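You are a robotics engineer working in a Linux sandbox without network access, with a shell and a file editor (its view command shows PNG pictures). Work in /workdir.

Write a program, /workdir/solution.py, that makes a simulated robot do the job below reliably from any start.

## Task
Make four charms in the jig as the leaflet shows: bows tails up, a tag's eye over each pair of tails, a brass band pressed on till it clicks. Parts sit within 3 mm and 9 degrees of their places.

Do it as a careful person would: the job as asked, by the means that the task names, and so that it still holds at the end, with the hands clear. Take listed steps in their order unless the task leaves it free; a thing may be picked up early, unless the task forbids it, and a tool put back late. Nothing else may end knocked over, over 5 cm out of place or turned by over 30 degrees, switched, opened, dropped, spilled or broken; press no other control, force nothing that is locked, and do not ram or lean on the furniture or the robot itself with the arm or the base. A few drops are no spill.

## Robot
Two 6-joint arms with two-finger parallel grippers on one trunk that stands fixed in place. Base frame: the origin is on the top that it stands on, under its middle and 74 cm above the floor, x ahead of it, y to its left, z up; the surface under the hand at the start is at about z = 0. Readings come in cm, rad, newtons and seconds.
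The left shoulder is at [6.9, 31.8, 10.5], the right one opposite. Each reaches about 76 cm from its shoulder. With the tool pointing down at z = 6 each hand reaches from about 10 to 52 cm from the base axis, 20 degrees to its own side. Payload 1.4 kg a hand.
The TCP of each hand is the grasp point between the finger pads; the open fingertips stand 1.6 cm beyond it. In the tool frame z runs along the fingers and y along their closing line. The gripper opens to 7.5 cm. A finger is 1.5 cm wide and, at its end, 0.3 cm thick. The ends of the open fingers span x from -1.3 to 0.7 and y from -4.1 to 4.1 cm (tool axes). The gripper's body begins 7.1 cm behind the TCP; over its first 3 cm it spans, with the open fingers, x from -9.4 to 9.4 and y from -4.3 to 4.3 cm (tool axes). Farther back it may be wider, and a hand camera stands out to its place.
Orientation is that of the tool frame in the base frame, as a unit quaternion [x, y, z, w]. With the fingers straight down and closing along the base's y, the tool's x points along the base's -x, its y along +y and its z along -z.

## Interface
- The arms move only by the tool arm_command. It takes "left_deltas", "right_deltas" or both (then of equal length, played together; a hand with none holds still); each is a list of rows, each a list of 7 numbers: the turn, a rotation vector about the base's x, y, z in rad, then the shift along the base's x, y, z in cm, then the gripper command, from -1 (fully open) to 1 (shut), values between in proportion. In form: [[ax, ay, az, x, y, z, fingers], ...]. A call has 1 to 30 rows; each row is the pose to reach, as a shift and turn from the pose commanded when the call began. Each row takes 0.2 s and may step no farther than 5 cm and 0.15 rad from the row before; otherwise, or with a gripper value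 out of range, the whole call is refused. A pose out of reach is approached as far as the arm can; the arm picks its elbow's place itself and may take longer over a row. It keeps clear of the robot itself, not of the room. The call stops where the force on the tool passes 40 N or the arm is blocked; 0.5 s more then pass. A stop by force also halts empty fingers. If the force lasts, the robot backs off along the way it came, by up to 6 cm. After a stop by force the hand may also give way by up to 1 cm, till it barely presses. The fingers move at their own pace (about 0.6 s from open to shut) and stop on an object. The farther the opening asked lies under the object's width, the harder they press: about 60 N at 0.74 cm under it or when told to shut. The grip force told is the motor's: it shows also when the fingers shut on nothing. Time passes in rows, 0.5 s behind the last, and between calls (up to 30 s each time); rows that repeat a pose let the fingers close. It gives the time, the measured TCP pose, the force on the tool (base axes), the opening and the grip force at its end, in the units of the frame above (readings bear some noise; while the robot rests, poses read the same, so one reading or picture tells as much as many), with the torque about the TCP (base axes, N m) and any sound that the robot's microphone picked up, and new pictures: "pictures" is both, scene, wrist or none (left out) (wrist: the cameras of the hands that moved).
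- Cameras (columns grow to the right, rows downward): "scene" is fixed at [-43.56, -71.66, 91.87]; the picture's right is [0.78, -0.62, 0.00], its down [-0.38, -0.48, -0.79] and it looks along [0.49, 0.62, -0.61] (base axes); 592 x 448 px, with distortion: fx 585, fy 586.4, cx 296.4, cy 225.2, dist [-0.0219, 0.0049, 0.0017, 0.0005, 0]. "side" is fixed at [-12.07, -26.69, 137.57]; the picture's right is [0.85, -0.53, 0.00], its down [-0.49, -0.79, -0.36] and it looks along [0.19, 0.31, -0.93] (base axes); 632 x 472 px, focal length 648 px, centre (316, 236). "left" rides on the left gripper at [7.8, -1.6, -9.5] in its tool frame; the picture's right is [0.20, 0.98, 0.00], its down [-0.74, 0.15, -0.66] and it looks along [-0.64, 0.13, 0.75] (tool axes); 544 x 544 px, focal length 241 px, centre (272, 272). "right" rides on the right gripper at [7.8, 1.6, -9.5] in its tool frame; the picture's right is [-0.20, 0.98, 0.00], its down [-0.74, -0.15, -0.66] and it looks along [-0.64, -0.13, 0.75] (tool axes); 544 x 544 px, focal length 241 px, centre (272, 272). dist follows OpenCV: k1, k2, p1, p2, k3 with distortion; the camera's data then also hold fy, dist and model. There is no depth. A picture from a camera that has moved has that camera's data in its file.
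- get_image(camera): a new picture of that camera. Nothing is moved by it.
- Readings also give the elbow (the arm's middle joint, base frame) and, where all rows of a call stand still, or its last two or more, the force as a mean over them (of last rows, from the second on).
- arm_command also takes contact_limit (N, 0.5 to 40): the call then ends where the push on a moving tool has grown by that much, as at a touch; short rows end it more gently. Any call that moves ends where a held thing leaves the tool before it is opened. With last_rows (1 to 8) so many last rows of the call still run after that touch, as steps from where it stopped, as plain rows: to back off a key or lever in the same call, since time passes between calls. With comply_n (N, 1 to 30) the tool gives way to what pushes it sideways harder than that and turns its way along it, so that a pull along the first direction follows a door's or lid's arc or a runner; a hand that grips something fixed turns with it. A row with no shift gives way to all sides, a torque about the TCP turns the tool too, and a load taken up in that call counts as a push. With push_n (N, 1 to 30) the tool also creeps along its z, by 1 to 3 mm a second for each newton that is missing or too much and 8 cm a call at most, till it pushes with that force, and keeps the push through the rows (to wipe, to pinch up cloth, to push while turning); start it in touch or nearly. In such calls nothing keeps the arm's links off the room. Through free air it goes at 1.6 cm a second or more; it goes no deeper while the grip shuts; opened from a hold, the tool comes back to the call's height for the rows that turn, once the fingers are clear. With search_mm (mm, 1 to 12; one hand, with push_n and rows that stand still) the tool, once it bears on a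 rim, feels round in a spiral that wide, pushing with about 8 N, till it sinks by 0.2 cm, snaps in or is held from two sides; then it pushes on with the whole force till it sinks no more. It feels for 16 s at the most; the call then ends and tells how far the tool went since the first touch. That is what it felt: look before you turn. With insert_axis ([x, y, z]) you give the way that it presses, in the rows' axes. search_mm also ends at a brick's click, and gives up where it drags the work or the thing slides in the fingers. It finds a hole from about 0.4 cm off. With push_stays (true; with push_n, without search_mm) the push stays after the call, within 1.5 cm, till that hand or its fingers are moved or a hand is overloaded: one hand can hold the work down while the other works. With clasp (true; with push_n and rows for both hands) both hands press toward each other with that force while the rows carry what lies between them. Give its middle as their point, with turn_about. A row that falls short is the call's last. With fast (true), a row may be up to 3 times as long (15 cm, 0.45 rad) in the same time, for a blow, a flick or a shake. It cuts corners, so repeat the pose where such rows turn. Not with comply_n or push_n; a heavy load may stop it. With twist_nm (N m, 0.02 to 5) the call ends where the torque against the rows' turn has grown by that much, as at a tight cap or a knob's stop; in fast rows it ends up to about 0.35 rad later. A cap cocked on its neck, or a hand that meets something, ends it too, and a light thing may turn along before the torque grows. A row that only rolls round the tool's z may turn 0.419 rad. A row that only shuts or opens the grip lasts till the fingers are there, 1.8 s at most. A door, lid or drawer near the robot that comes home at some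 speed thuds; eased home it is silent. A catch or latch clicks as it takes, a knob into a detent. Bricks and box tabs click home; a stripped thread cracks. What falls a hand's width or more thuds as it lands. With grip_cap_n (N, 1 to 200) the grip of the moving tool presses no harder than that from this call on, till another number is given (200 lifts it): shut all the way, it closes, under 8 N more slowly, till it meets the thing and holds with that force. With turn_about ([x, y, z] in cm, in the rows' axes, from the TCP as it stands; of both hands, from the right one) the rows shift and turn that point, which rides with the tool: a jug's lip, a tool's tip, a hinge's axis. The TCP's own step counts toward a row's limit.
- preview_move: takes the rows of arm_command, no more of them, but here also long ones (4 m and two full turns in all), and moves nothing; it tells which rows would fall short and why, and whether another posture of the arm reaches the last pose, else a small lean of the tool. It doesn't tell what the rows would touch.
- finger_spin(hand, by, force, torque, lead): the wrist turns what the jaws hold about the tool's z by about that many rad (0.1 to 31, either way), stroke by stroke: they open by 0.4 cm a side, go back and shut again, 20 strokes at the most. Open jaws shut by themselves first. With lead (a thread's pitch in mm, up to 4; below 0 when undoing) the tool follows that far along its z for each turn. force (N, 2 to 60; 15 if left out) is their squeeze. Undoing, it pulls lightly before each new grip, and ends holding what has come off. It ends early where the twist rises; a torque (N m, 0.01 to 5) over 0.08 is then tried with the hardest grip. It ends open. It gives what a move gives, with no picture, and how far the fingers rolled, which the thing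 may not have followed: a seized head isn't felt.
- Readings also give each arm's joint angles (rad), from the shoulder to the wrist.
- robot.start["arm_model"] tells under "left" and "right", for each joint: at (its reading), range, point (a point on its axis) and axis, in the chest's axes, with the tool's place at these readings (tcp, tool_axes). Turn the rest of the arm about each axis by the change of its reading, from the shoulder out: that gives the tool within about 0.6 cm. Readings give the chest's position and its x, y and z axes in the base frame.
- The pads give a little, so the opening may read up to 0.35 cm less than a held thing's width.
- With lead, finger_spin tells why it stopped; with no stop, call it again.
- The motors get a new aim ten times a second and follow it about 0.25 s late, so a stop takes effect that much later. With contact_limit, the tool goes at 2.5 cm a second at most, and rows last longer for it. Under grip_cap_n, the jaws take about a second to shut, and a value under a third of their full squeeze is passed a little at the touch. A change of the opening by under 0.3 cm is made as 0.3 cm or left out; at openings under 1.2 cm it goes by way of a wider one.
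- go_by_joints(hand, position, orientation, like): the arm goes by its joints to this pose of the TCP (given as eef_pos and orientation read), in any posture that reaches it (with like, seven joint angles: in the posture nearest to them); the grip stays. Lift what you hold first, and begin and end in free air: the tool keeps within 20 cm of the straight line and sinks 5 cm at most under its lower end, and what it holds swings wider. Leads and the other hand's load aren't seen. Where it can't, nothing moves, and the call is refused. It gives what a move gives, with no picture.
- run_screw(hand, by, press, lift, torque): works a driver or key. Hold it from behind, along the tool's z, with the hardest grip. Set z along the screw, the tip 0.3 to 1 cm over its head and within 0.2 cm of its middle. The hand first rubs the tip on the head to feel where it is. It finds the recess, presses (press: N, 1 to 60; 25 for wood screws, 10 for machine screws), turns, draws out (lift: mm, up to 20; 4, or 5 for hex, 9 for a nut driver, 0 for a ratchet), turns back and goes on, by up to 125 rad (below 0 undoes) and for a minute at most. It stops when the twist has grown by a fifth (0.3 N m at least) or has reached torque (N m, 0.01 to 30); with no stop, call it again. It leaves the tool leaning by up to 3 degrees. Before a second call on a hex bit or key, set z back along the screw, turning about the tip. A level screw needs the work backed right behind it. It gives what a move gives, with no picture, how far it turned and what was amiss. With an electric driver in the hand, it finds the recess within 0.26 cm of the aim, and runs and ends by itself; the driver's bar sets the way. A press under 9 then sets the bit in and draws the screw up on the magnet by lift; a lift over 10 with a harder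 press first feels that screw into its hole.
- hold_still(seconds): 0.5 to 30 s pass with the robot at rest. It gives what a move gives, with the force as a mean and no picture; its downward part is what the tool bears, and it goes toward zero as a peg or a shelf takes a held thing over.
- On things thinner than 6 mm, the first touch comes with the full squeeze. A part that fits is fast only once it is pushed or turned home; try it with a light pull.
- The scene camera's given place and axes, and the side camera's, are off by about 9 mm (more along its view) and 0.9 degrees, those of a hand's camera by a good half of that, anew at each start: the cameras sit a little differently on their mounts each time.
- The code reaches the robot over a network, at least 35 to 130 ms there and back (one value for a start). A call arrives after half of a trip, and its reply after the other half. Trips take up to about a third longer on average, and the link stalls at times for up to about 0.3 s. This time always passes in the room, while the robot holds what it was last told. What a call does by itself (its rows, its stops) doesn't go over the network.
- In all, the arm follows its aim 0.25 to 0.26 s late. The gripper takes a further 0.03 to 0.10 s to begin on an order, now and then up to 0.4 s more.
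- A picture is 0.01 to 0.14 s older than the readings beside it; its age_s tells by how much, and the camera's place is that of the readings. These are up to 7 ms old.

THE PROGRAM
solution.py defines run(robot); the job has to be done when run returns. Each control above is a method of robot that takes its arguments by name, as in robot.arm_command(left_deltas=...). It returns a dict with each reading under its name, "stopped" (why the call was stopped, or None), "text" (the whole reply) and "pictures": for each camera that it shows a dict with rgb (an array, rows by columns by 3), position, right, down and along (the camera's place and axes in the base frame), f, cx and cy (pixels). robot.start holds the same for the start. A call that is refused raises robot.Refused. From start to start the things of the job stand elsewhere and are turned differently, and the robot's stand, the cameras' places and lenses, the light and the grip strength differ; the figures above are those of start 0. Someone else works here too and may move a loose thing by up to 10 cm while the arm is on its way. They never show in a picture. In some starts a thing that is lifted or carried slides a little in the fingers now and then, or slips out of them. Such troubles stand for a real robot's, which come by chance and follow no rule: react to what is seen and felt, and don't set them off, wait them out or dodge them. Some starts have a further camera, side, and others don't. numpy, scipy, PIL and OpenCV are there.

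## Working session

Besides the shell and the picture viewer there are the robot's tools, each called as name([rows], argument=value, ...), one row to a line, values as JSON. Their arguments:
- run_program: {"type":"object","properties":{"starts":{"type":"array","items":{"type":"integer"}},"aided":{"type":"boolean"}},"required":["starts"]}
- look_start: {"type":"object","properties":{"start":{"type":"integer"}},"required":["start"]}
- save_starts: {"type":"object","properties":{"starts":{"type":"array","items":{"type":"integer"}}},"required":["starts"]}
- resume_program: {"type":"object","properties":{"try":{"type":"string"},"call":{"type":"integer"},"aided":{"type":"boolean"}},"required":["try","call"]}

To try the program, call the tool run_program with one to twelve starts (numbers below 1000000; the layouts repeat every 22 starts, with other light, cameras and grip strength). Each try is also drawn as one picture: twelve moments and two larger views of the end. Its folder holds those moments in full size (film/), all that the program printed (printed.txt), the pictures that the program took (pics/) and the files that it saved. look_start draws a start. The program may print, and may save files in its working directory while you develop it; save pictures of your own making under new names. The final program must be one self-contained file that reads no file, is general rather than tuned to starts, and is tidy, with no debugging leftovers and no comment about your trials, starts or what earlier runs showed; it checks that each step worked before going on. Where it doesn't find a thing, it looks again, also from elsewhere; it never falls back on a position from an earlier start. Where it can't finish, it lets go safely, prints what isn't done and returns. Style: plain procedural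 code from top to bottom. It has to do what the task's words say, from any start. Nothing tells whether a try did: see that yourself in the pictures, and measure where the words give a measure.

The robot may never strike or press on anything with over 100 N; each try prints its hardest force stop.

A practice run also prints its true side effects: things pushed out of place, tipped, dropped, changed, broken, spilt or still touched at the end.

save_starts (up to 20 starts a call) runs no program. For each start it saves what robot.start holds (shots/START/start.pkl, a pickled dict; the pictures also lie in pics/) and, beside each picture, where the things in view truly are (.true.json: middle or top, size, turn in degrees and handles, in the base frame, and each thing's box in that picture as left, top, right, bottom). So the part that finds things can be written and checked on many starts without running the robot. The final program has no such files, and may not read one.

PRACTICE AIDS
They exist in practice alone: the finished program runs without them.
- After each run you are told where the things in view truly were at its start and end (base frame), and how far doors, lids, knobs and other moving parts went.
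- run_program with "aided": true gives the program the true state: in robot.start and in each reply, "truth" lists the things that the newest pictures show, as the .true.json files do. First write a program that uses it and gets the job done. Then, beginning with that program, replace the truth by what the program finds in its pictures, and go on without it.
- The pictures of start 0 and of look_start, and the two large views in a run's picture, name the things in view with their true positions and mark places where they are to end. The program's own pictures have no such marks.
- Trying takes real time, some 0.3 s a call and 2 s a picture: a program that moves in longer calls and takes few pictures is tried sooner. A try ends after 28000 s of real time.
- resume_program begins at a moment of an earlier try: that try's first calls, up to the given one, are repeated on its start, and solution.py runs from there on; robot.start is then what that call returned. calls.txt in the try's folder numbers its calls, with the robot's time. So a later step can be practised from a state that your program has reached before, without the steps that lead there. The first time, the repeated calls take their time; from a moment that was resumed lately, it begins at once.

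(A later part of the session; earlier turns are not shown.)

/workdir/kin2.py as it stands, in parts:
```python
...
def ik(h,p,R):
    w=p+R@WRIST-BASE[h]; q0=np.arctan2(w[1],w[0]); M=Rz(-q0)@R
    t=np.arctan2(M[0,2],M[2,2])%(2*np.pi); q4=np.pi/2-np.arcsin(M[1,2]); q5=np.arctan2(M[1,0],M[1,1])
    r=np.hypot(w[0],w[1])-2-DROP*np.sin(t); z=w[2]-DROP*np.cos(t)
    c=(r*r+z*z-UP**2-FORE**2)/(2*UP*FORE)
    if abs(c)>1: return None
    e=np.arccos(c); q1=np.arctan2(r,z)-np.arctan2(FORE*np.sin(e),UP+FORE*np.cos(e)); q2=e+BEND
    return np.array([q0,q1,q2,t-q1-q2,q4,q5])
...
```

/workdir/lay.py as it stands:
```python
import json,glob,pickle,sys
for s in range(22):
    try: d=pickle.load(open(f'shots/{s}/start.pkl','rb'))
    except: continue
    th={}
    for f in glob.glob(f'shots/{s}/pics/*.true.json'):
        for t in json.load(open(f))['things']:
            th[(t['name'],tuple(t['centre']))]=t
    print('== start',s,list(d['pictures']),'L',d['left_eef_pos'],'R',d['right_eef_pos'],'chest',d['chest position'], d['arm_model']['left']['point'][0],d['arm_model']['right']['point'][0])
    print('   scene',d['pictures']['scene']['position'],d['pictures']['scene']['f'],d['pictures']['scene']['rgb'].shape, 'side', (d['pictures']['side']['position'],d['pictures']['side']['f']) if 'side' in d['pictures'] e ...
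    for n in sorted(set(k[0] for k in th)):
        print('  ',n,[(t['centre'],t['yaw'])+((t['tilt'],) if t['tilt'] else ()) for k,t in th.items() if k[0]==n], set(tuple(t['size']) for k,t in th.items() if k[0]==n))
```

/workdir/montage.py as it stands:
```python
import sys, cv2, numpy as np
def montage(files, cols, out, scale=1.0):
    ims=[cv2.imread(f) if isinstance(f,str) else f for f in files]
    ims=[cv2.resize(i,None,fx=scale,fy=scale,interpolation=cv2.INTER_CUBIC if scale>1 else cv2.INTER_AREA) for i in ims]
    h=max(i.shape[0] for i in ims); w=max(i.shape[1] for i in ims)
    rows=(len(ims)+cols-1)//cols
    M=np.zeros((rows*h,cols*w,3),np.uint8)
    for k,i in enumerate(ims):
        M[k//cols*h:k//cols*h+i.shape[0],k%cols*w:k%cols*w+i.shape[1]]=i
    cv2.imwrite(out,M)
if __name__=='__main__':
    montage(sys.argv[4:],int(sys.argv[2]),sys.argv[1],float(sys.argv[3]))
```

View /workdir/v/a.png

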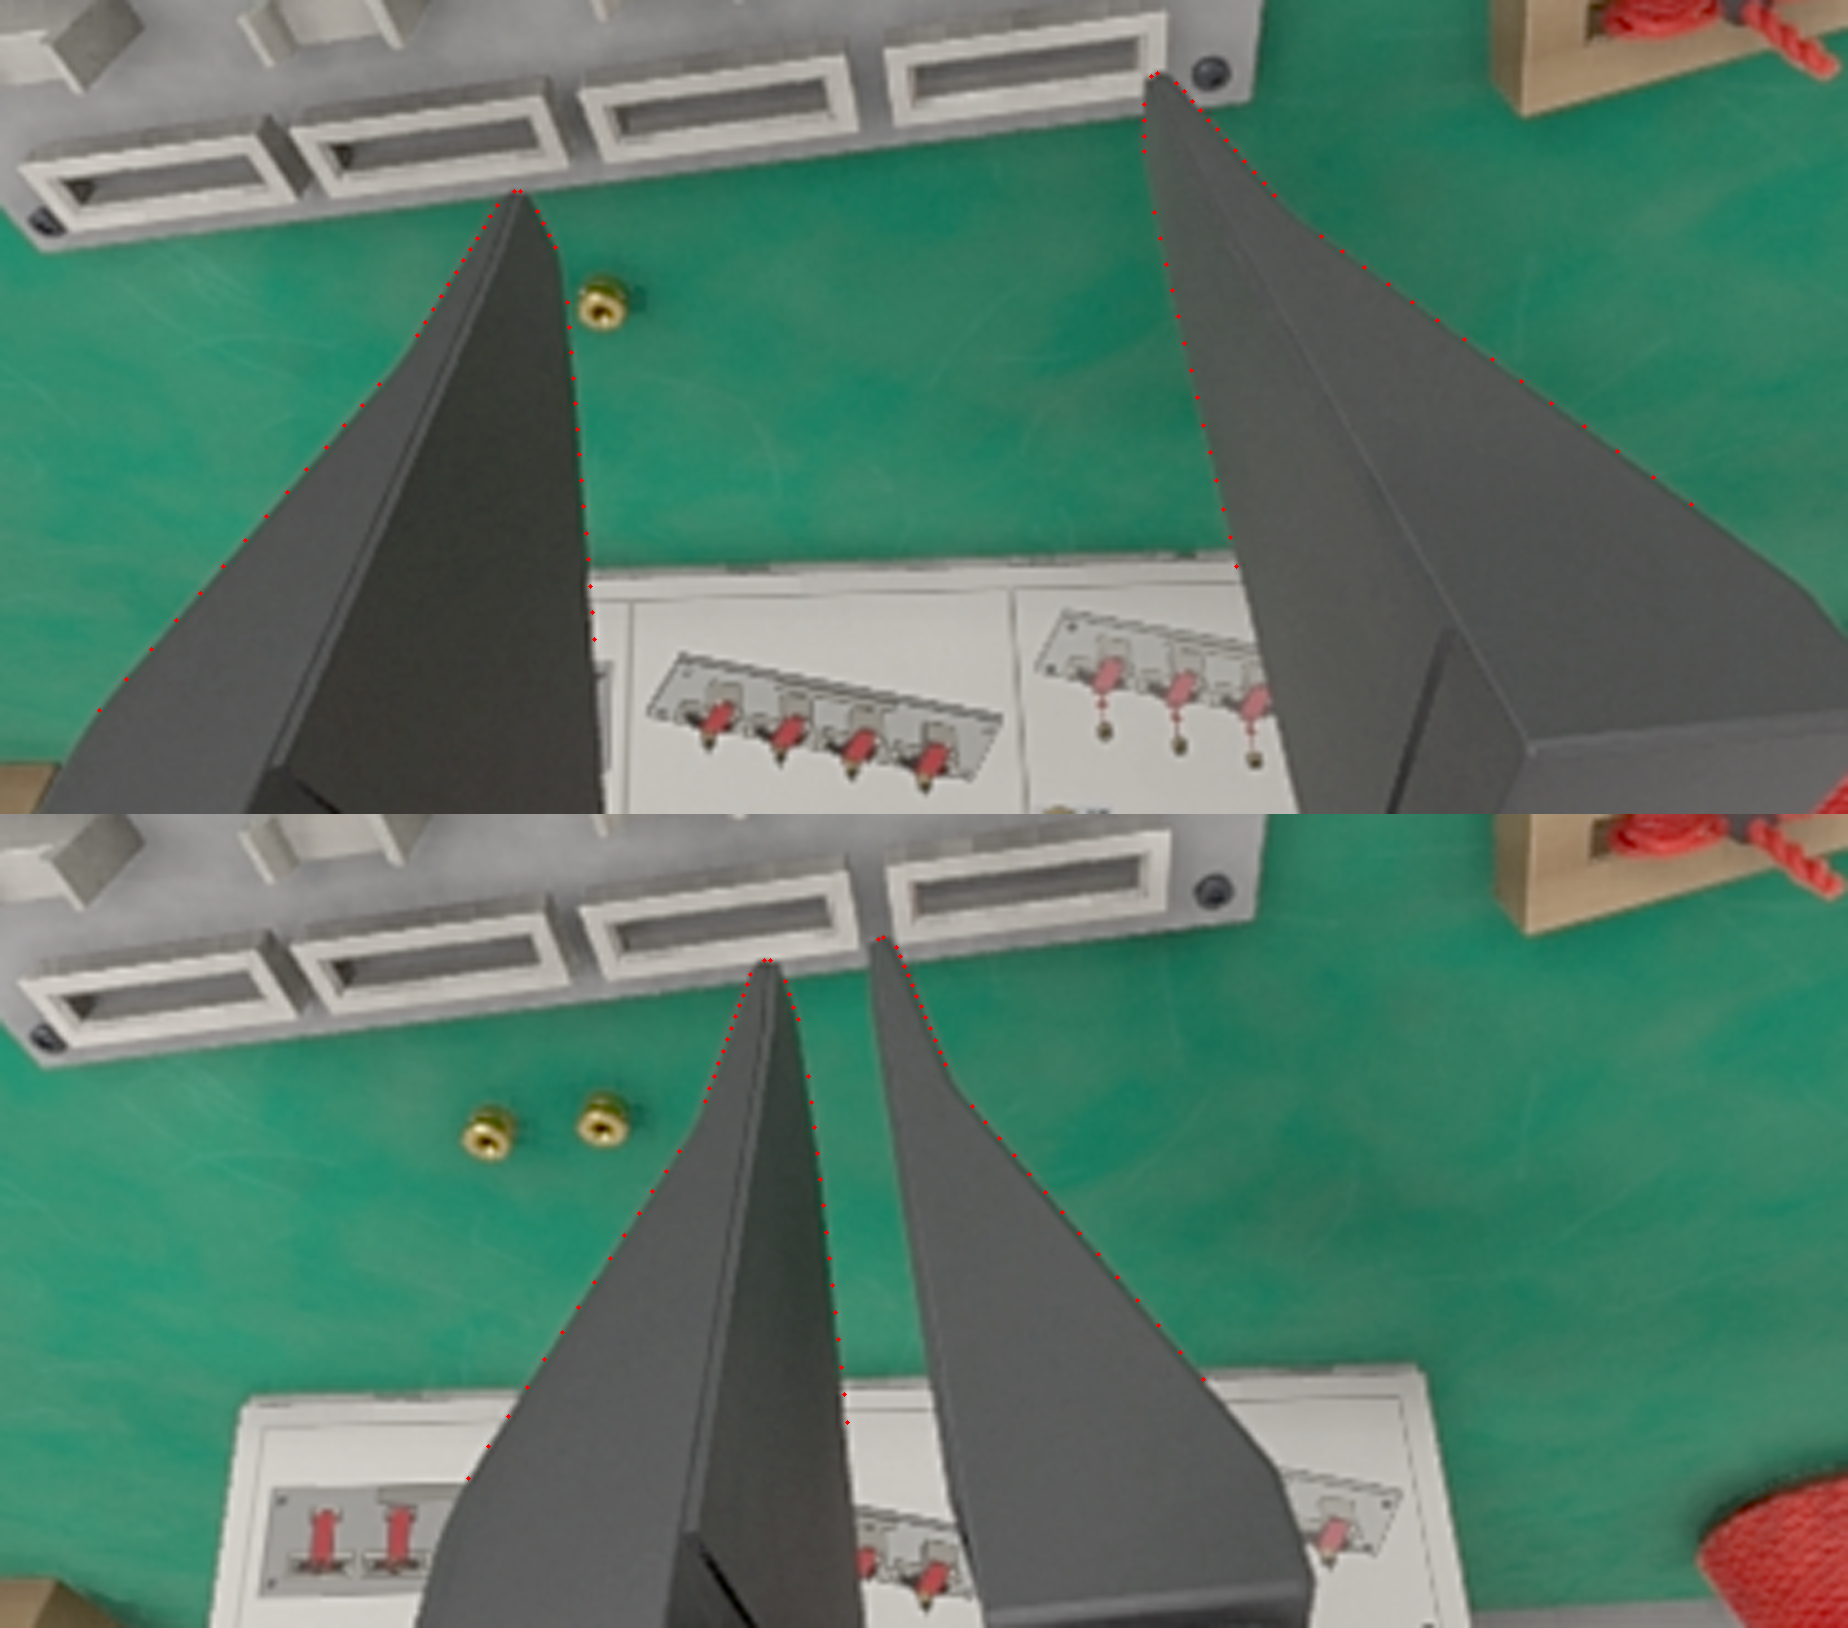

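```bash
cd /workdir && python3 - <<'E'
import pickle,cv2
from montage import montage
ims=[]
def get(f,tags):
    L=pickle.load(open(f,'rb'))
    print([(t,list(r.get('pictures',{}))) for t,r in L if r.get('pictures')])
    for tag in tags:
        for t,r in L:
            if t==tag and r.get('pictures'):
                for k,p in r['pictures'].items():
                    if k in('left','right'): ims.append(p['rgb'][...,::-1].copy()); break
                break
get('runs/004_start9/log.pkl',['jig14','jig8','jig5c','bow12','bow7','tag12','tag5'])
get('runs/006_start2/log.pkl',['hold1','bowc2'])
montage(ims,3,'v/a.png',1.0)
E
```

```text
[('start', ['scene', 'right', 'left', 'side']), ('jig14', ['left']), ('jig8', ['left']), ('jig5', ['left']), ('jig5c', ['left']), ('bow12', ['left']), ('bow7', ['left']), ('', ['left']), ('tag12', ['left']), ('tag5', ['left'])]
[('start', ['scene', 'right', 'left', 'side']), ('hold1', ['left']), ('hold2', ['left']), ('hold3', ['left']), ('hold4', ['left']), ('bowc', ['left']), ('bowc2', ['left']), ('bowc3', ['left'])]
```

View /workdir/v/a.png

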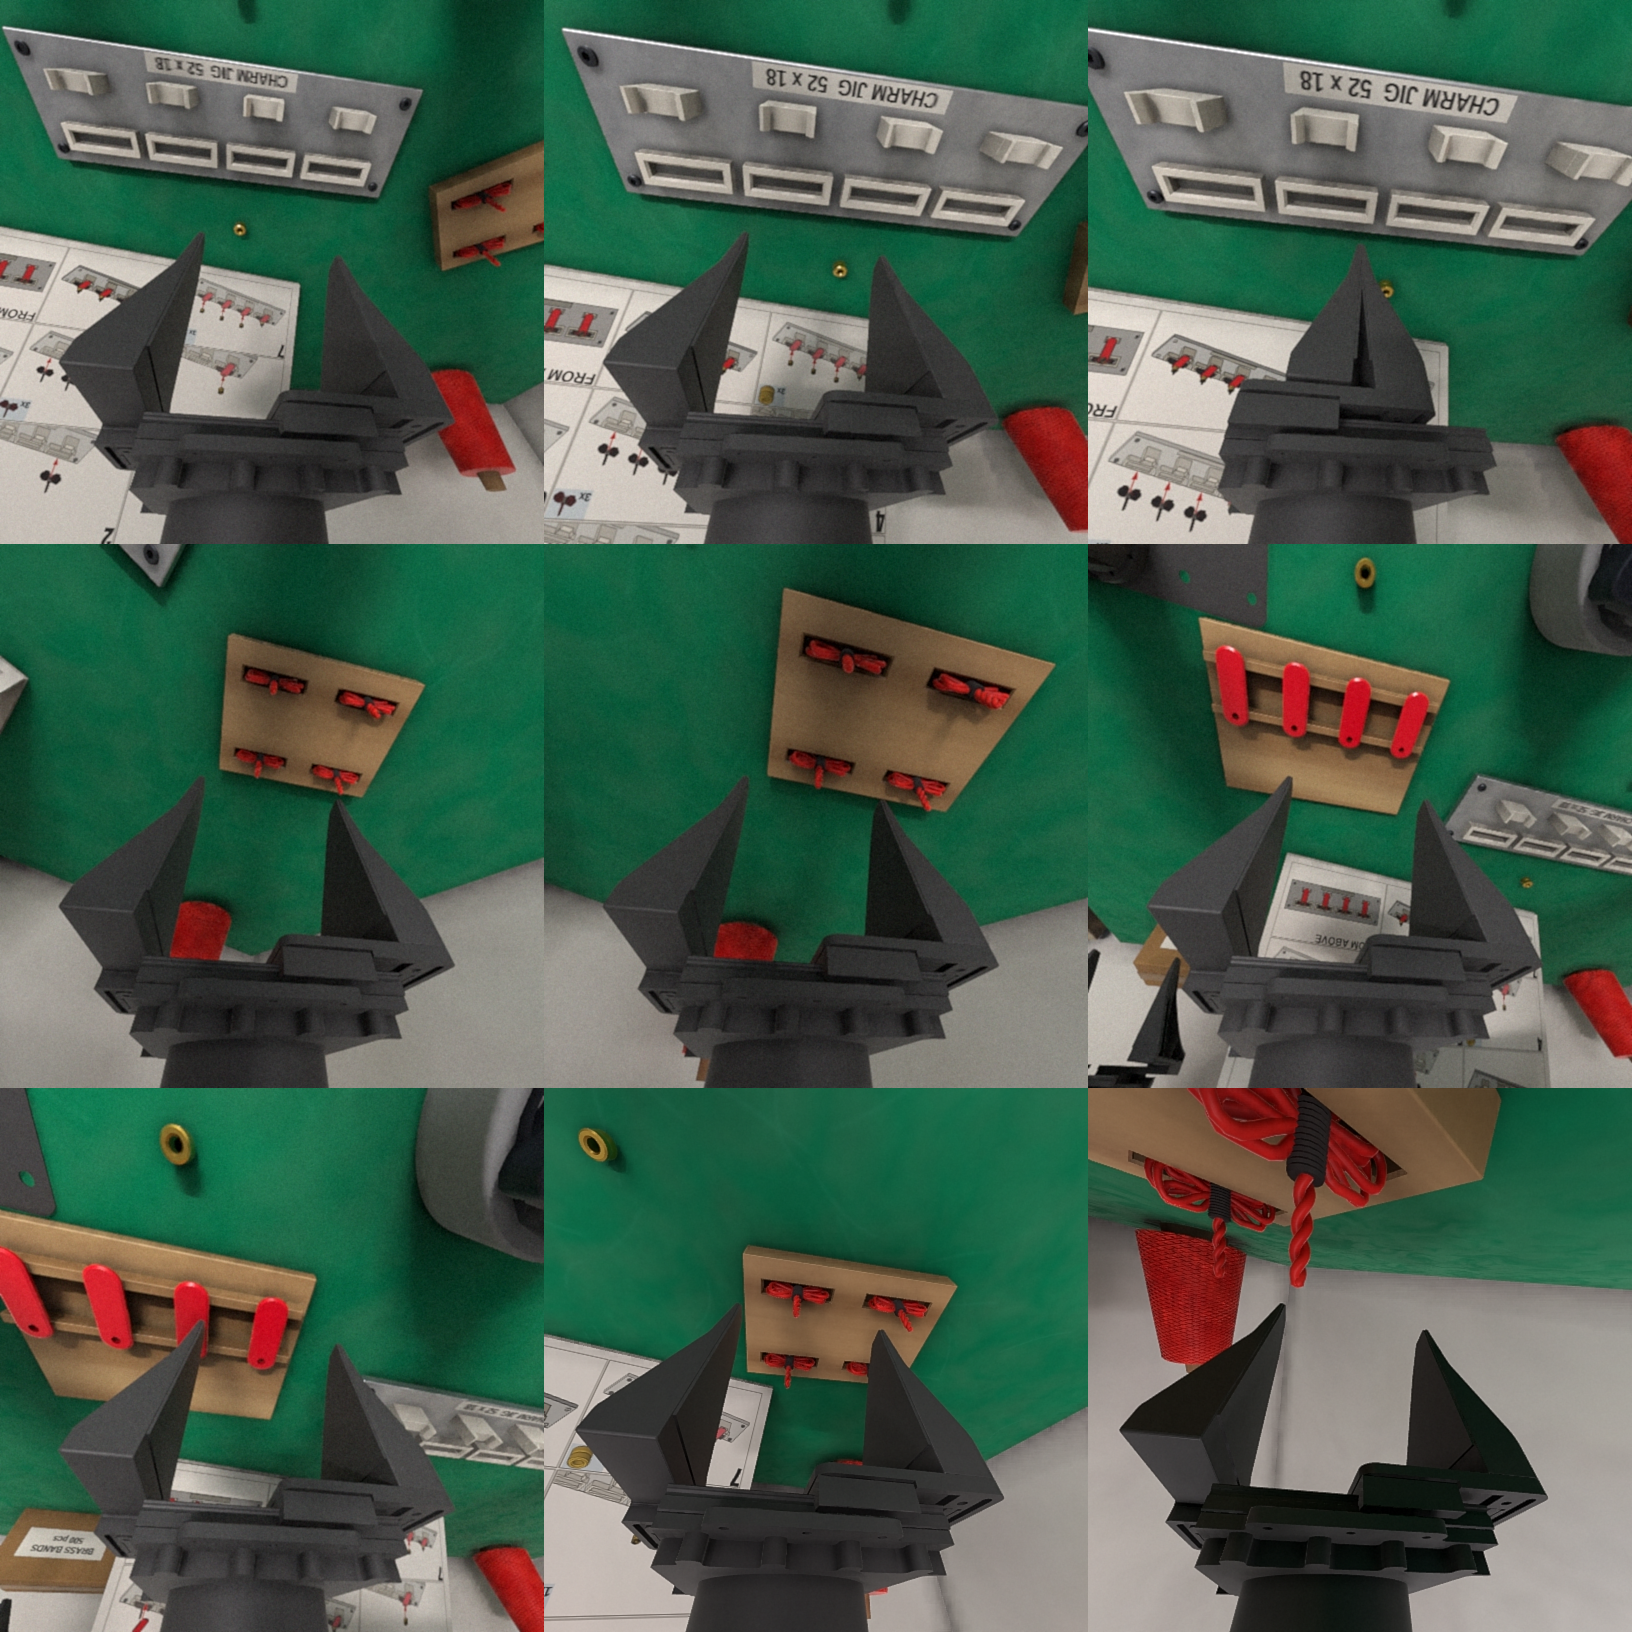

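```bash
cd /workdir && cat e1.py; cut -c1-220 runs/004_start9/printed.txt | head -70; sed -n 1,12p runs/004_start9/calls.txt; python3 - <<'E'
import pickle
L=pickle.load(open('runs/004_start9/log.pkl','rb'))
print(L[3][1]['text']); print(L[3][1].keys()); print(L[0][1].keys()); print(L[0][1]['arm_model'])
E
```

```text
def run(robot):
    begin(robot); h='left'
    t0=time.time()
    print([m for m in dir(robot) if not m.startswith('_')])
    def at(p,R,tag,pic=True,**kw):
        go(h,p,R,**kw); show(h,tag+' 1 %s'%(p,))
        go(h,p,R,**kw); show(h,tag+' 2')
        go(h,p,R,tag=tag,**(dict(pictures='wrist') if pic else {}),**kw); show(h,tag+' 3')
    at([24,20,14],Rdown(-5),'jig14')
    print(S['r'].keys()); print(S['r']['text'])
    at([24,14,8],Rdown(-5),'jig8')
    at([24,14,5.5],Rdown(-5),'jig5')
    at([24,14,5.5],Rdown(-5),'jig5c',g=1)
    at([25,42,12],Rdown(34),'bow12',g=-1)
    at([27.7,42.4,7.5],Rdown(34),'bow7')
    at([24,20,14],Rdown(-5),'jig14',pic=False)
    # small steps
    for ax in range(3):
        for sgn in (1,-1):
            for k in range(8):
                d=np.zeros(3); d[ax]=0.1*sgn
                delta(h,d); show(h,'small %d %d'%(ax,sgn))
    r=snap('left'); print(r.keys(), r['text'])
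    at([15,-12,12],Rdown(3),'tag12')
    at([12.6,-8.6,5],Rdown(3),'tag5')
    print('real',time.time()-t0)
    end()
['Refused', 'start']
jig14 1 [24, 20, 14] t 1.4 p [24.19 19.87 14.06] rv [-0.34 -0.13 -4.93] F [0.9, 0.0, 0.0] gap 7.51 0.1 None ["left joints allow a turn about the tool's z of: [2.618, -1.745]"]
jig14 2 t 2.3 p [23.98 19.97 13.94] rv [ 0.01 -0.11 -5.04] F [2.0, -0.1, 0.8] gap 7.51 0.0 None ["left joints allow a turn about the tool's z of: [2.618, -1.745]"]
jig14 3 t 3.1 p [23.82 20.07 13.96] rv [ 0.1   0.35 -4.93] F [-0.2, 1.4, -1.5] gap 7.51 0.0 None ["left joints allow a turn about the tool's z of: [2.618, -1.745]"]
dict_keys(['stopped', 'text', 'time', 'left_eef_pos', 'left_orientation', 'left_contact_force', 'left_torque', 'left_finger_gap', 'left_finger_force', 'left_joint angles', 'left_elbow', 'right_eef_pos', 'right_orientatio
time: 3.1
left_eef_pos: [23.82, 20.07, 13.96]
left_orientation: [0.043, 0.999, 0.001, -0.003]
left_contact_force: [-0.2, 1.4, -1.5]
left_torque: [-0.01, -0.02, 0.01]
left_finger_gap: 7.51
left_finger_force: 0.0
left_joint angles: [0.435, -0.096, 0.0, 1.861, 1.384, 1.571, 0.349]
left_elbow: [5.49, 30.18, 36.81]
right_eef_pos: [39.72, -29.64, 12.38]
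right_orientation: [-0.001, 1.0, 0.002, -0.009]
right_contact_force: [-0.2, 0.0, 0.2]
right_torque: [-0.01, 0.0, 0.0]
right_finger_gap: 7.51
right_finger_force: 0.0
right_joint angles: [0.007, 0.447, 0.0, 1.283, 1.428, 1.567, 0.007]
right_elbow: [19.39, -29.9, 34.32]
left joints allow a turn about the tool's z of: [2.618, -1.745]
chest position: [0.01, 0.01, 10.48]
chest axes: [[1.0, 0.0, 0.0], [0.0, 1.0, 0.0], [0.0, 0.0, 1.0]]
jig8 1 [24, 14, 8] t 4.3 p [24.06 14.17  8.42] rv [-0.1  -0.35 -5.04] F [-0.4, -0.1, 0.8] gap 7.51 0.0 None ["left joints allow a turn about the tool's z of: [2.793, -1.571]"]
jig8 2 t 5.2 p [23.96 13.99  7.91] rv [ 0.    0.   -5.04] F [0.0, 0.4, 1.2] gap 7.51 0.1 None ["left joints allow a turn about the tool's z of: [2.793, -1.571]"]
jig8 3 t 6.0 p [23.96 14.    7.91] rv [ 0.11  0.01 -5.04] F [0.3, 0.4, 0.0] gap 7.51 0.0 None ["left joints allow a turn about the tool's z of: [2.793, -1.571]"]
jig5 1 [24, 14, 5.5] t 6.9 p [23.94 13.94  5.52] rv [ 0.11  0.01 -5.04] F [1.2, -0.5, 0.4] gap 7.51 0.1 None ["left joints allow a turn about the tool's z of: [2.793, -1.571]"]
jig5 2 t 7.8 p [23.98 13.96  5.5 ] rv [ 0.11  0.   -4.93] F [-0.7, 0.3, 0.5] gap 7.51 0.1 None ["left joints allow a turn about the tool's z of: [2.793, -1.571]"]
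jig5 3 t 8.6 p [24.01 14.    5.5 ] rv [ 0.11  0.   -4.93] F [-0.6, -0.6, 0.3] gap 7.51 0.0 None ["left joints allow a turn about the tool's z of: [2.793, -1.571]"]
jig5c 1 [24, 14, 5.5] t 10.0 p [24.07 14.01  5.39] rv [-0.1  -0.23 -5.16] F [-0.3, -1.0, 0.7] gap 0.0 42.0 None ["left joints allow a turn about the tool's z of: [2.793, -1.571]"]
jig5c 2 t 10.8 p [23.94 14.07  5.39] rv [-0.13  0.34 -5.16] F [-0.8, 0.4, -0.2] gap 0.0 41.7 None ["left joints allow a turn about the tool's z of: [2.793, -1.571]"]
jig5c 3 t 11.6 p [23.95 14.05  5.43] rv [-0.01  0.34 -4.93] F [-1.2, 0.9, -1.2] gap 0.0 42.2 None ["left joints allow a turn about the tool's z of: [2.793, -1.571]"]
bow12 1 [25, 42, 12] t 14.4 p [25.08 41.85 12.02] rv [ 0.41 -0.61 33.97] F [-3.0, -3.1, -2.3] gap 7.51 0.1 None ["left joints allow a turn about the tool's z of: [2.269, -2.094]"]
bow12 2 t 15.2 p [25.07 42.   11.99] rv [-3.000e-02 -1.100e-01  3.397e+01] F [-1.1, -1.1, -0.2] gap 7.51 0.0 None ["left joints allow a turn about the tool's z of: [2.269, -2.094]"]
bow12 3 t 16.1 p [24.96 41.97 12.01] rv [ 0.13  0.44 33.97] F [-0.9, -0.7, -0.8] gap 7.51 0.1 None ["left joints allow a turn about the tool's z of: [2.269, -2.094]"]
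bow7 1 [27.7, 42.4, 7.5] t 17.1 p [27.77 42.83  7.82] rv [-0.14 -0.08 34.3 ] F [-2.0, 0.9, 0.1] gap 7.51 0.0 None ["left joints allow a turn about the tool's z of: [2.269, -2.094]"]
bow7 2 t 18.0 p [27.67 42.31  7.17] rv [-0.15  0.29 33.72] F [2.1, 2.3, 0.3] gap 7.51 0.0 None ["left joints allow a turn about the tool's z of: [2.269, -2.094]"]
bow7 3 t 18.8 p [27.6  42.29  7.35] rv [-0.08  0.14 34.08] F [0.9, 0.9, -0.8] gap 7.51 0.1 None ["left joints allow a turn about the tool's z of: [2.269, -2.094]"]
jig14 1 [24, 20, 14] t 21.1 p [24.09 19.97 14.13] rv [-0.1  -0.23 -4.81] F [-1.6, 2.4, -2.7] gap 7.51 0.0 None ["left joints allow a turn about the tool's z of: [2.618, -1.745]"]
jig14 2 t 21.9 p [24.08 19.87 14.13] rv [-0.21 -0.35 -4.81] F [1.4, 1.3, 2.0] gap 7.51 0.0 None ["left joints allow a turn about the tool's z of: [2.618, -1.745]"]
jig14 3 t 22.8 p [24.09 19.92 14.11] rv [-0.22 -0.12 -5.04] F [1.0, -0.1, 0.5] gap 7.51 0.1 None ["left joints allow a turn about the tool's z of: [2.618, -1.745]"]
small 0 1 t 23.6 p [24.13 20.   14.09] rv [-0.22 -0.12 -5.04] F [-0.9, 0.2, -0.3] gap 7.51 0.0 None ["left joints allow a turn about the tool's z of: [2.618, -1.745]"]
small 0 1 t 24.4 p [24.13 19.99 14.03] rv [-0.11 -0.01 -5.16] F [-0.5, 1.2, 0.2] gap 7.51 0.0 None ["left joints allow a turn about the tool's z of: [2.618, -1.745]"]
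small 0 1 t 25.3 p [24.13 19.99 14.03] rv [-0.11 -0.01 -5.16] F [-0.7, -0.3, -0.6] gap 7.51 0.1 None ["left joints allow a turn about the tool's z of: [2.618, -1.745]"]
small 0 1 t 26.2 p [24.2  19.98 13.96] rv [-0.01  0.23 -5.04] F [0.1, -0.2, -0.5] gap 7.51 0.0 None ["left joints allow a turn about the tool's z of: [2.618, -1.745]"]
small 0 1 t 27.0 p [24.3  19.88 13.92] rv [-0.02  0.34 -5.27] F [1.3, -0.7, 1.3] gap 7.51 0.0 None ["left joints allow a turn about the tool's z of: [2.618, -1.745]"]
small 0 1 t 27.8 p [24.33 19.97 13.94] rv [-0.02  0.34 -5.16] F [-1.7, -0.2, -0.5] gap 7.51 0.0 None ["left joints allow a turn about the tool's z of: [2.618, -1.745]"]
small 0 1 t 28.7 p [24.4  19.94 13.9 ] rv [-0.02  0.46 -5.16] F [-1.2, 0.5, -0.6] gap 7.51 0.1 None ["left joints allow a turn about the tool's z of: [2.618, -1.745]"]
small 0 1 t 29.5 p [24.45 19.92 13.88] rv [ 0.09  0.46 -5.16] F [-1.1, -0.1, -0.4] gap 7.51 0.1 None ["left joints allow a turn about the tool's z of: [2.618, -1.745]"]
small 0 -1 t 30.4 p [24.49 19.93 13.94] rv [-0.02  0.34 -5.16] F [-1.1, 0.1, -1.3] gap 7.51 0.1 None ["left joints allow a turn about the tool's z of: [2.618, -1.745]"]
small 0 -1 t 31.2 p [24.47 19.91 13.94] rv [-0.02  0.34 -5.16] F [3.3, -1.2, 1.7] gap 7.51 0.0 None ["left joints allow a turn about the tool's z of: [2.618, -1.745]"]
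small 0 -1 t 32.0 p [24.45 19.91 13.94] rv [-0.02  0.34 -5.27] F [0.4, -0.5, 1.3] gap 7.51 0.0 None ["left joints allow a turn about the tool's z of: [2.618, -1.745]"]
small 0 -1 t 32.9 p [24.35 19.94 13.94] rv [-0.02  0.34 -5.27] F [1.8, -1.8, 0.6] gap 7.51 0.1 None ["left joints allow a turn about the tool's z of: [2.618, -1.745]"]
small 0 -1 t 33.7 p [24.24 19.94 13.94] rv [-0.02  0.34 -5.39] F [2.4, -0.8, 1.1] gap 7.51 0.1 None ["left joints allow a turn about the tool's z of: [2.618, -1.745]"]
small 0 -1 t 34.6 p [24.22 19.94 13.95] rv [-0.02  0.34 -5.27] F [0.2, 0.2, -0.4] gap 7.51 0.0 None ["left joints allow a turn about the tool's z of: [2.618, -1.745]"]
small 0 -1 t 35.4 p [24.13 19.95 13.98] rv [-0.01  0.23 -5.27] F [1.6, 0.2, -0.5] gap 7.51 0.0 None ["left joints allow a turn about the tool's z of: [2.618, -1.745]"]
small 0 -1 t 36.2 p [24.04 20.   13.97] rv [-0.01  0.23 -5.16] F [1.2, -0.1, 1.8] gap 7.51 0.0 None ["left joints allow a turn about the tool's z of: [2.618, -1.745]"]
small 1 1 t 37.1 p [24.01 20.05 13.97] rv [-0.01  0.23 -5.16] F [0.7, -0.4, 1.3] gap 7.51 0.0 None ["left joints allow a turn about the tool's z of: [2.618, -1.745]"]
small 1 1 t 37.9 p [24.01 20.13 13.98] rv [-0.01  0.23 -5.16] F [0.5, -2.3, 0.6] gap 7.51 0.1 None ["left joints allow a turn about the tool's z of: [2.618, -1.745]"]
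small 1 1 t 38.8 p [24.01 20.17 13.97] rv [-0.01  0.23 -5.16] F [1.0, -1.2, 0.1] gap 7.51 0.0 None ["left joints allow a turn about the tool's z of: [2.618, -1.745]"]
small 1 1 t 39.6 p [24.02 20.22 13.95] rv [-0.01  0.23 -5.16] F [1.1, -0.4, 1.2] gap 7.51 0.1 None ["left joints allow a turn about the tool's z of: [2.618, -1.745]"]
small 1 1 t 40.4 p [23.91 20.37 13.91] rv [-0.01  0.23 -5.16] F [0.8, -0.9, 1.4] gap 7.51 0.1 None ["left joints allow a turn about the tool's z of: [2.618, -1.745]"]
small 1 1 t 41.3 p [23.97 20.5  13.93] rv [-0.01  0.23 -5.16] F [1.3, -0.2, 0.8] gap 7.51 0.1 None ["left joints allow a turn about the tool's z of: [2.618, -1.745]"]
small 1 1 t 42.1 p [23.95 20.55 13.93] rv [-0.01  0.23 -5.16] F [1.4, -1.9, 1.0] gap 7.51 0.1 None ["left joints allow a turn about the tool's z of: [2.618, -1.745]"]
small 1 1 t 42.9 p [23.94 20.65 13.91] rv [-0.01  0.23 -5.27] F [1.2, -0.9, 0.9] gap 7.51 0.2 None ["left joints allow a turn about the tool's z of: [2.618, -1.745]"]
small 1 -1 t 43.8 p [23.93 20.62 13.91] rv [-0.01  0.23 -5.27] F [0.2, 0.1, 0.6] gap 7.51 0.0 None ["left joints allow a turn about the tool's z of: [2.618, -1.745]"]
small 1 -1 t 44.6 p [23.91 20.54 13.91] rv [-0.01  0.23 -5.39] F [-1.4, 0.4, -1.5] gap 7.51 0.0 None ["left joints allow a turn about the tool's z of: [2.618, -1.745]"]
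small 1 -1 t 45.5 p [23.88 20.57 13.92] rv [-0.02  0.34 -5.39] F [-0.8, 0.7, -1.6] gap 7.51 0.0 None ["left joints allow a turn about the tool's z of: [2.618, -1.745]"]
1 1.4 s arm_command
2 2.3 s arm_command
3 3.1 s arm_command
4 4.3 s arm_command
5 5.2 s arm_command
6 6.0 s arm_command
7 6.9 s arm_command
8 7.8 s arm_command
9 8.6 s arm_command
10 10.0 s arm_command
11 10.8 s arm_command
12 11.6 s arm_command
time: 3.1
left_eef_pos: [23.82, 20.07, 13.96]
left_orientation: [0.043, 0.999, 0.001, -0.003]
left_contact_force: [-0.2, 1.4, -1.5]
left_torque: [-0.01, -0.02, 0.01]
left_finger_gap: 7.51
left_finger_force: 0.0
left_joint angles: [0.435, -0.096, 0.0, 1.861, 1.384, 1.571, 0.349]
left_elbow: [5.49, 30.18, 36.81]
right_eef_pos: [39.72, -29.64, 12.38]
right_orientation: [-0.001, 1.0, 0.002, -0.009]
right_contact_force: [-0.2, 0.0, 0.2]
right_torque: [-0.01, 0.0, 0.0]
right_finger_gap: 7.51
right_finger_force: 0.0
right_joint angles: [0.007, 0.447, 0.0, 1.283, 1.428, 1.567, 0.007]
right_elbow: [19.39, -29.9, 34.32]
left joints allow a turn about the tool's z of: [2.618, -1.745]
chest position: [0.01, 0.01, 10.48]
chest axes: [[1.0, 0.0, 0.0], [0.0, 1.0, 0.0], [0.0, 0.0, 1.0]]
dict_keys(['stopped', 'text', 'time', 'left_eef_pos', 'left_orientation', 'left_contact_force', 'left_torque', 'left_finger_gap', 'left_finger_force', 'left_joint angles', 'left_elbow', 'right_eef_pos', 'right_orientation', 'right_contact_force', 'right_torque', 'right_finger_gap', 'right_finger_force', 'right_joint angles', 'right_elbow', "left joints allow a turn about the tool's z of", 'chest position', 'chest axes', 'truth', 'pictures'])
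dict_keys(['stopped', 'text', 'time', 'left_eef_pos', 'left_orientation', 'left_contact_force', 'left_torque', 'left_finger_gap', 'left_finger_force', 'left_joint angles', 'left_elbow', 'right_eef_pos', 'right_orientation', 'right_contact_force', 'right_torque', 'right_finger_gap', 'right_finger_force', 'right_joint angles', 'right_elbow', 'chest position', 'chest axes', 'truth', 'pictures', 'arm_model'])
{'left': {'at': [0.00803, 0.07173, 0.0, 1.72473, 1.35664, 1.56713, 0.00733], 'range': [[-2.58309, 3.01942], [-1.53589, 2.05949], [0.0, 0.0], [0.03491, 3.05433], [-1.53589, 1.53589], [0.03491, 3.10669], [-2.05949, 2.05949]], 'point': [[6.0, 30.0, -4.09], [8.0, 29.98, 0.0], [8.0, 29.98, 0.0], [9.89, 29.97, 26.34], [35.11, 29.76, 26.7], [38.98, 29.74, 19.26], [34.99, 29.76, 15.77]], 'axis': [[0.0, 0.0, -1.0], [0.008, 1.0, 0.0], [0.0, 0.0, 0.0], [0.008, 1.0, 0.0], [0.008, 1.0, 0.0], [0.9999, -0.008, -0.0115], [0.0116, 0.0036, 0.9999]], 'slides': [False, False, False, False, False, False, False], 'tcp': [30.44, 29.71, 2.72], 'tool_axes': [[-0.9999, 0.0007, 0.0116], [0.0007, 1.0, -0.0036], [-0.0116, -0.0036, -0.9999]]}, 'right': {'at': [0.00681, 0.44733, 0.0, 1.28352, 1.42873, 1.56678, 0.00611], 'range': [[-2.58309, 3.01942], [-1.53589, 2.05949], [0.0, 0.0], [0.03491, 3.05433], [-1.53589, 1.53589], [0.03491, 3.10669], [-2.05949, 2.05949]], 'point': [[6.0, -30.0, -4.09], [8.0, -29.98, 0.0], [8.0, -29.98, 0.0], [19.42, -29.91, 23.81], [44.56, -29.74, 25.83], [48.38, -29.71, 18.36], [44.37, -29.73, 14.9]], 'axis': [[0.0, 0.0, 1.0], [-0.0068, 1.0, 0.0], [0.0, 0.0, 0.0], [-0.0068, 1.0, 0.0], [-0.0068, 1.0, 0.0], [-0.9998, -0.0068, 0.0178], [-0.0178, 0.0039, -0.9998]], 'slides': [False, False, False, False, False, False, False], 'tcp': [39.73, -29.68, 1.88], 'tool_axes': [[-0.9998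, -0.0006, 0.0178], [-0.0005, 1.0, 0.0039], [-0.0178, 0.0039, -0.9998]]}}
```

```bash
cd /workdir && df -h . | tail -1 && du -sh runs/* && cat runs/005_start18/pics/005_left.json && python3 lay.py | grep == | cut -c1-90 && python3 - <<'E'
import pickle,numpy as np
exec(open('kin2.py').read())
from scipy.spatial.transform import Rotation as Rot
def Rdown(yaw, pitch=0.0):
    return Rot.from_euler('z',yaw,degrees=True).as_matrix()@Rot.from_euler('y',-pitch,degrees=True).as_matrix()@np.diag([-1.,1,-1])
np.set_printoptions(precision=2,suppress=True)
for r,z,p in [(20,17,-5),(18,16,-5),(20,15,-10),(20,17,0),(27,22,28),(25,24,28),(22,20,15),(16,14,0),(12,6,0),(10,6,0),(8,6,0),(10,6,-15),(10,12,0)]:
    print(r,z,p,ik('left',np.array([6+r,30,z]),Rdown(0,p)))
L=pickle.load(open('runs/005_start18/log.pkl','rb'))
r=L[5][1]; print({k:v for k,v in [x for t,x in L if x.get('pictures')][1]['pictures']['left'].items() if k!='rgb'})
E
```

```text
/dev/vda        252G  1.7G   80G   3% /
1.7M	runs/003_start9
22M	runs/004_start9
36M	runs/005_start18
17M	runs/006_start2
28M	runs/006_start6
{"position": [19.12, 3.56, 25.39], "right": [-0.061, 0.9981, -0.0003], "down": [0.7491, 0.046, 0.6609], "along": [0.6597, 0.0401, -0.7505], "f": 240.7, "cx": 272.0, "cy": 272.0, "age_s": 0.039}== start 0 ['scene', 'right', 'left', 'side'] L [18.86, 62.84, 11.64] R [39.7, -29.68, 12.
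== start 1 ['scene', 'right', 'left', 'side'] L [39.71, 29.66, 11.72] R [39.72, -29.67, 12
== start 2 ['scene', 'right', 'left', 'side'] L [39.62, 29.69, 11.73] R [39.81, -29.66, 12
== start 3 ['scene', 'right', 'left', 'side'] L [39.29, 29.65, 12.22] R [16.06, -54.14, 12
== start 4 ['scene', 'right', 'left', 'side'] L [39.66, 29.66, 11.68] R [39.69, -29.66, 12
== start 5 ['scene', 'right', 'left', 'side'] L [39.61, 29.68, 11.69] R [39.85, -29.66, 12
== start 6 ['scene', 'right', 'left', 'side'] L [39.66, 29.72, 11.69] R [39.69, -29.72, 12
== start 7 ['scene', 'right', 'left', 'side'] L [39.55, 29.68, 11.94] R [38.74, -22.08, 12
== start 8 ['scene', 'right', 'left', 'side'] L [39.67, 29.68, 11.73] R [39.68, -29.71, 12
== start 9 ['scene', 'right', 'left', 'side'] L [30.45, 29.71, 13.22] R [39.71, -29.67, 12
== start 10 ['scene', 'right', 'left', 'side'] L [30.46, 29.7, 13.72] R [39.73, -29.63, 12
== start 11 ['scene', 'right', 'left', 'side'] L [39.66, 29.66, 11.67] R [38.76, -22.06, 1
== start 12 ['scene', 'right', 'left', 'side'] L [39.79, 29.72, 12.35] R [39.77, -29.68, 1
== start 13 ['scene', 'right', 'left', 'side'] L [18.84, 62.82, 11.6] R [39.62, -29.69, 12
== start 14 ['scene', 'right', 'left', 'side'] L [39.61, 29.64, 11.98] R [39.29, -29.71, 1
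== start 15 ['scene', 'right', 'left', 'side'] L [39.71, 29.66, 11.7] R [39.66, -29.69, 12
== start 16 ['scene', 'right', 'left', 'side'] L [39.78, 29.65, 10.91] R [39.61, -29.67, 1
== start 17 ['scene', 'right', 'left', 'side'] L [16.07, 54.17, 12.64] R [39.72, -29.67, 1
== start 18 ['scene', 'right', 'left', 'side'] L [39.8, 29.65, 11.78] R [39.69, -29.65, 12
== start 19 ['scene', 'right', 'left', 'side'] L [38.78, 22.09, 12.06] R [39.64, -29.65, 1
== start 20 ['scene', 'right', 'left', 'side'] L [39.66, 29.65, 11.77] R [39.79, -29.65, 1
== start 21 ['scene', 'right', 'left', 'side'] L [30.73, 29.7, 11.88] R [39.64, -29.67, 12
20 17 -5 [ 0.   -0.02  1.68  1.56  1.57  0.  ]
18 16 -5 [ 0.   -0.1   1.8   1.53  1.57  0.  ]
20 15 -10 [0.   0.05 1.72 1.55 1.57 0.  ]
20 17 0 [ 0.   -0.09  1.74  1.5   1.57  0.  ]
27 22 28 [ 0.   -0.23  1.67  1.21  1.57  0.  ]
25 24 28 [ 0.   -0.27  1.61  1.31  1.57  0.  ]
22 20 15 [ 0.   -0.22  1.71  1.4   1.57  0.  ]
16 14 0 [ 0.   -0.26  1.99  1.41  1.57  0.  ]
12 6 0 [ 0.   -0.4   2.4   1.14  1.57  0.  ]
10 6 0 [ 0.   -0.5   2.45  1.18  1.57  0.  ]
8 6 0 [ 0.   -0.59  2.5   1.23  1.57  0.  ]
10 6 -15 [ 0.   -0.2   2.35  1.26  1.57  0.  ]
10 12 0 [ 0.   -0.5   2.22  1.43  1.57  0.  ]
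{'position': array([19.12,  3.56, 25.39]), 'right': array([-0.06,  1.  , -0.  ]), 'down': array([0.75, 0.05, 0.66]), 'along': array([ 0.66,  0.04, -0.75]), 'f': 240.7, 'cx': 272.0, 'cy': 272.0, 'age_s': 0.039}
```

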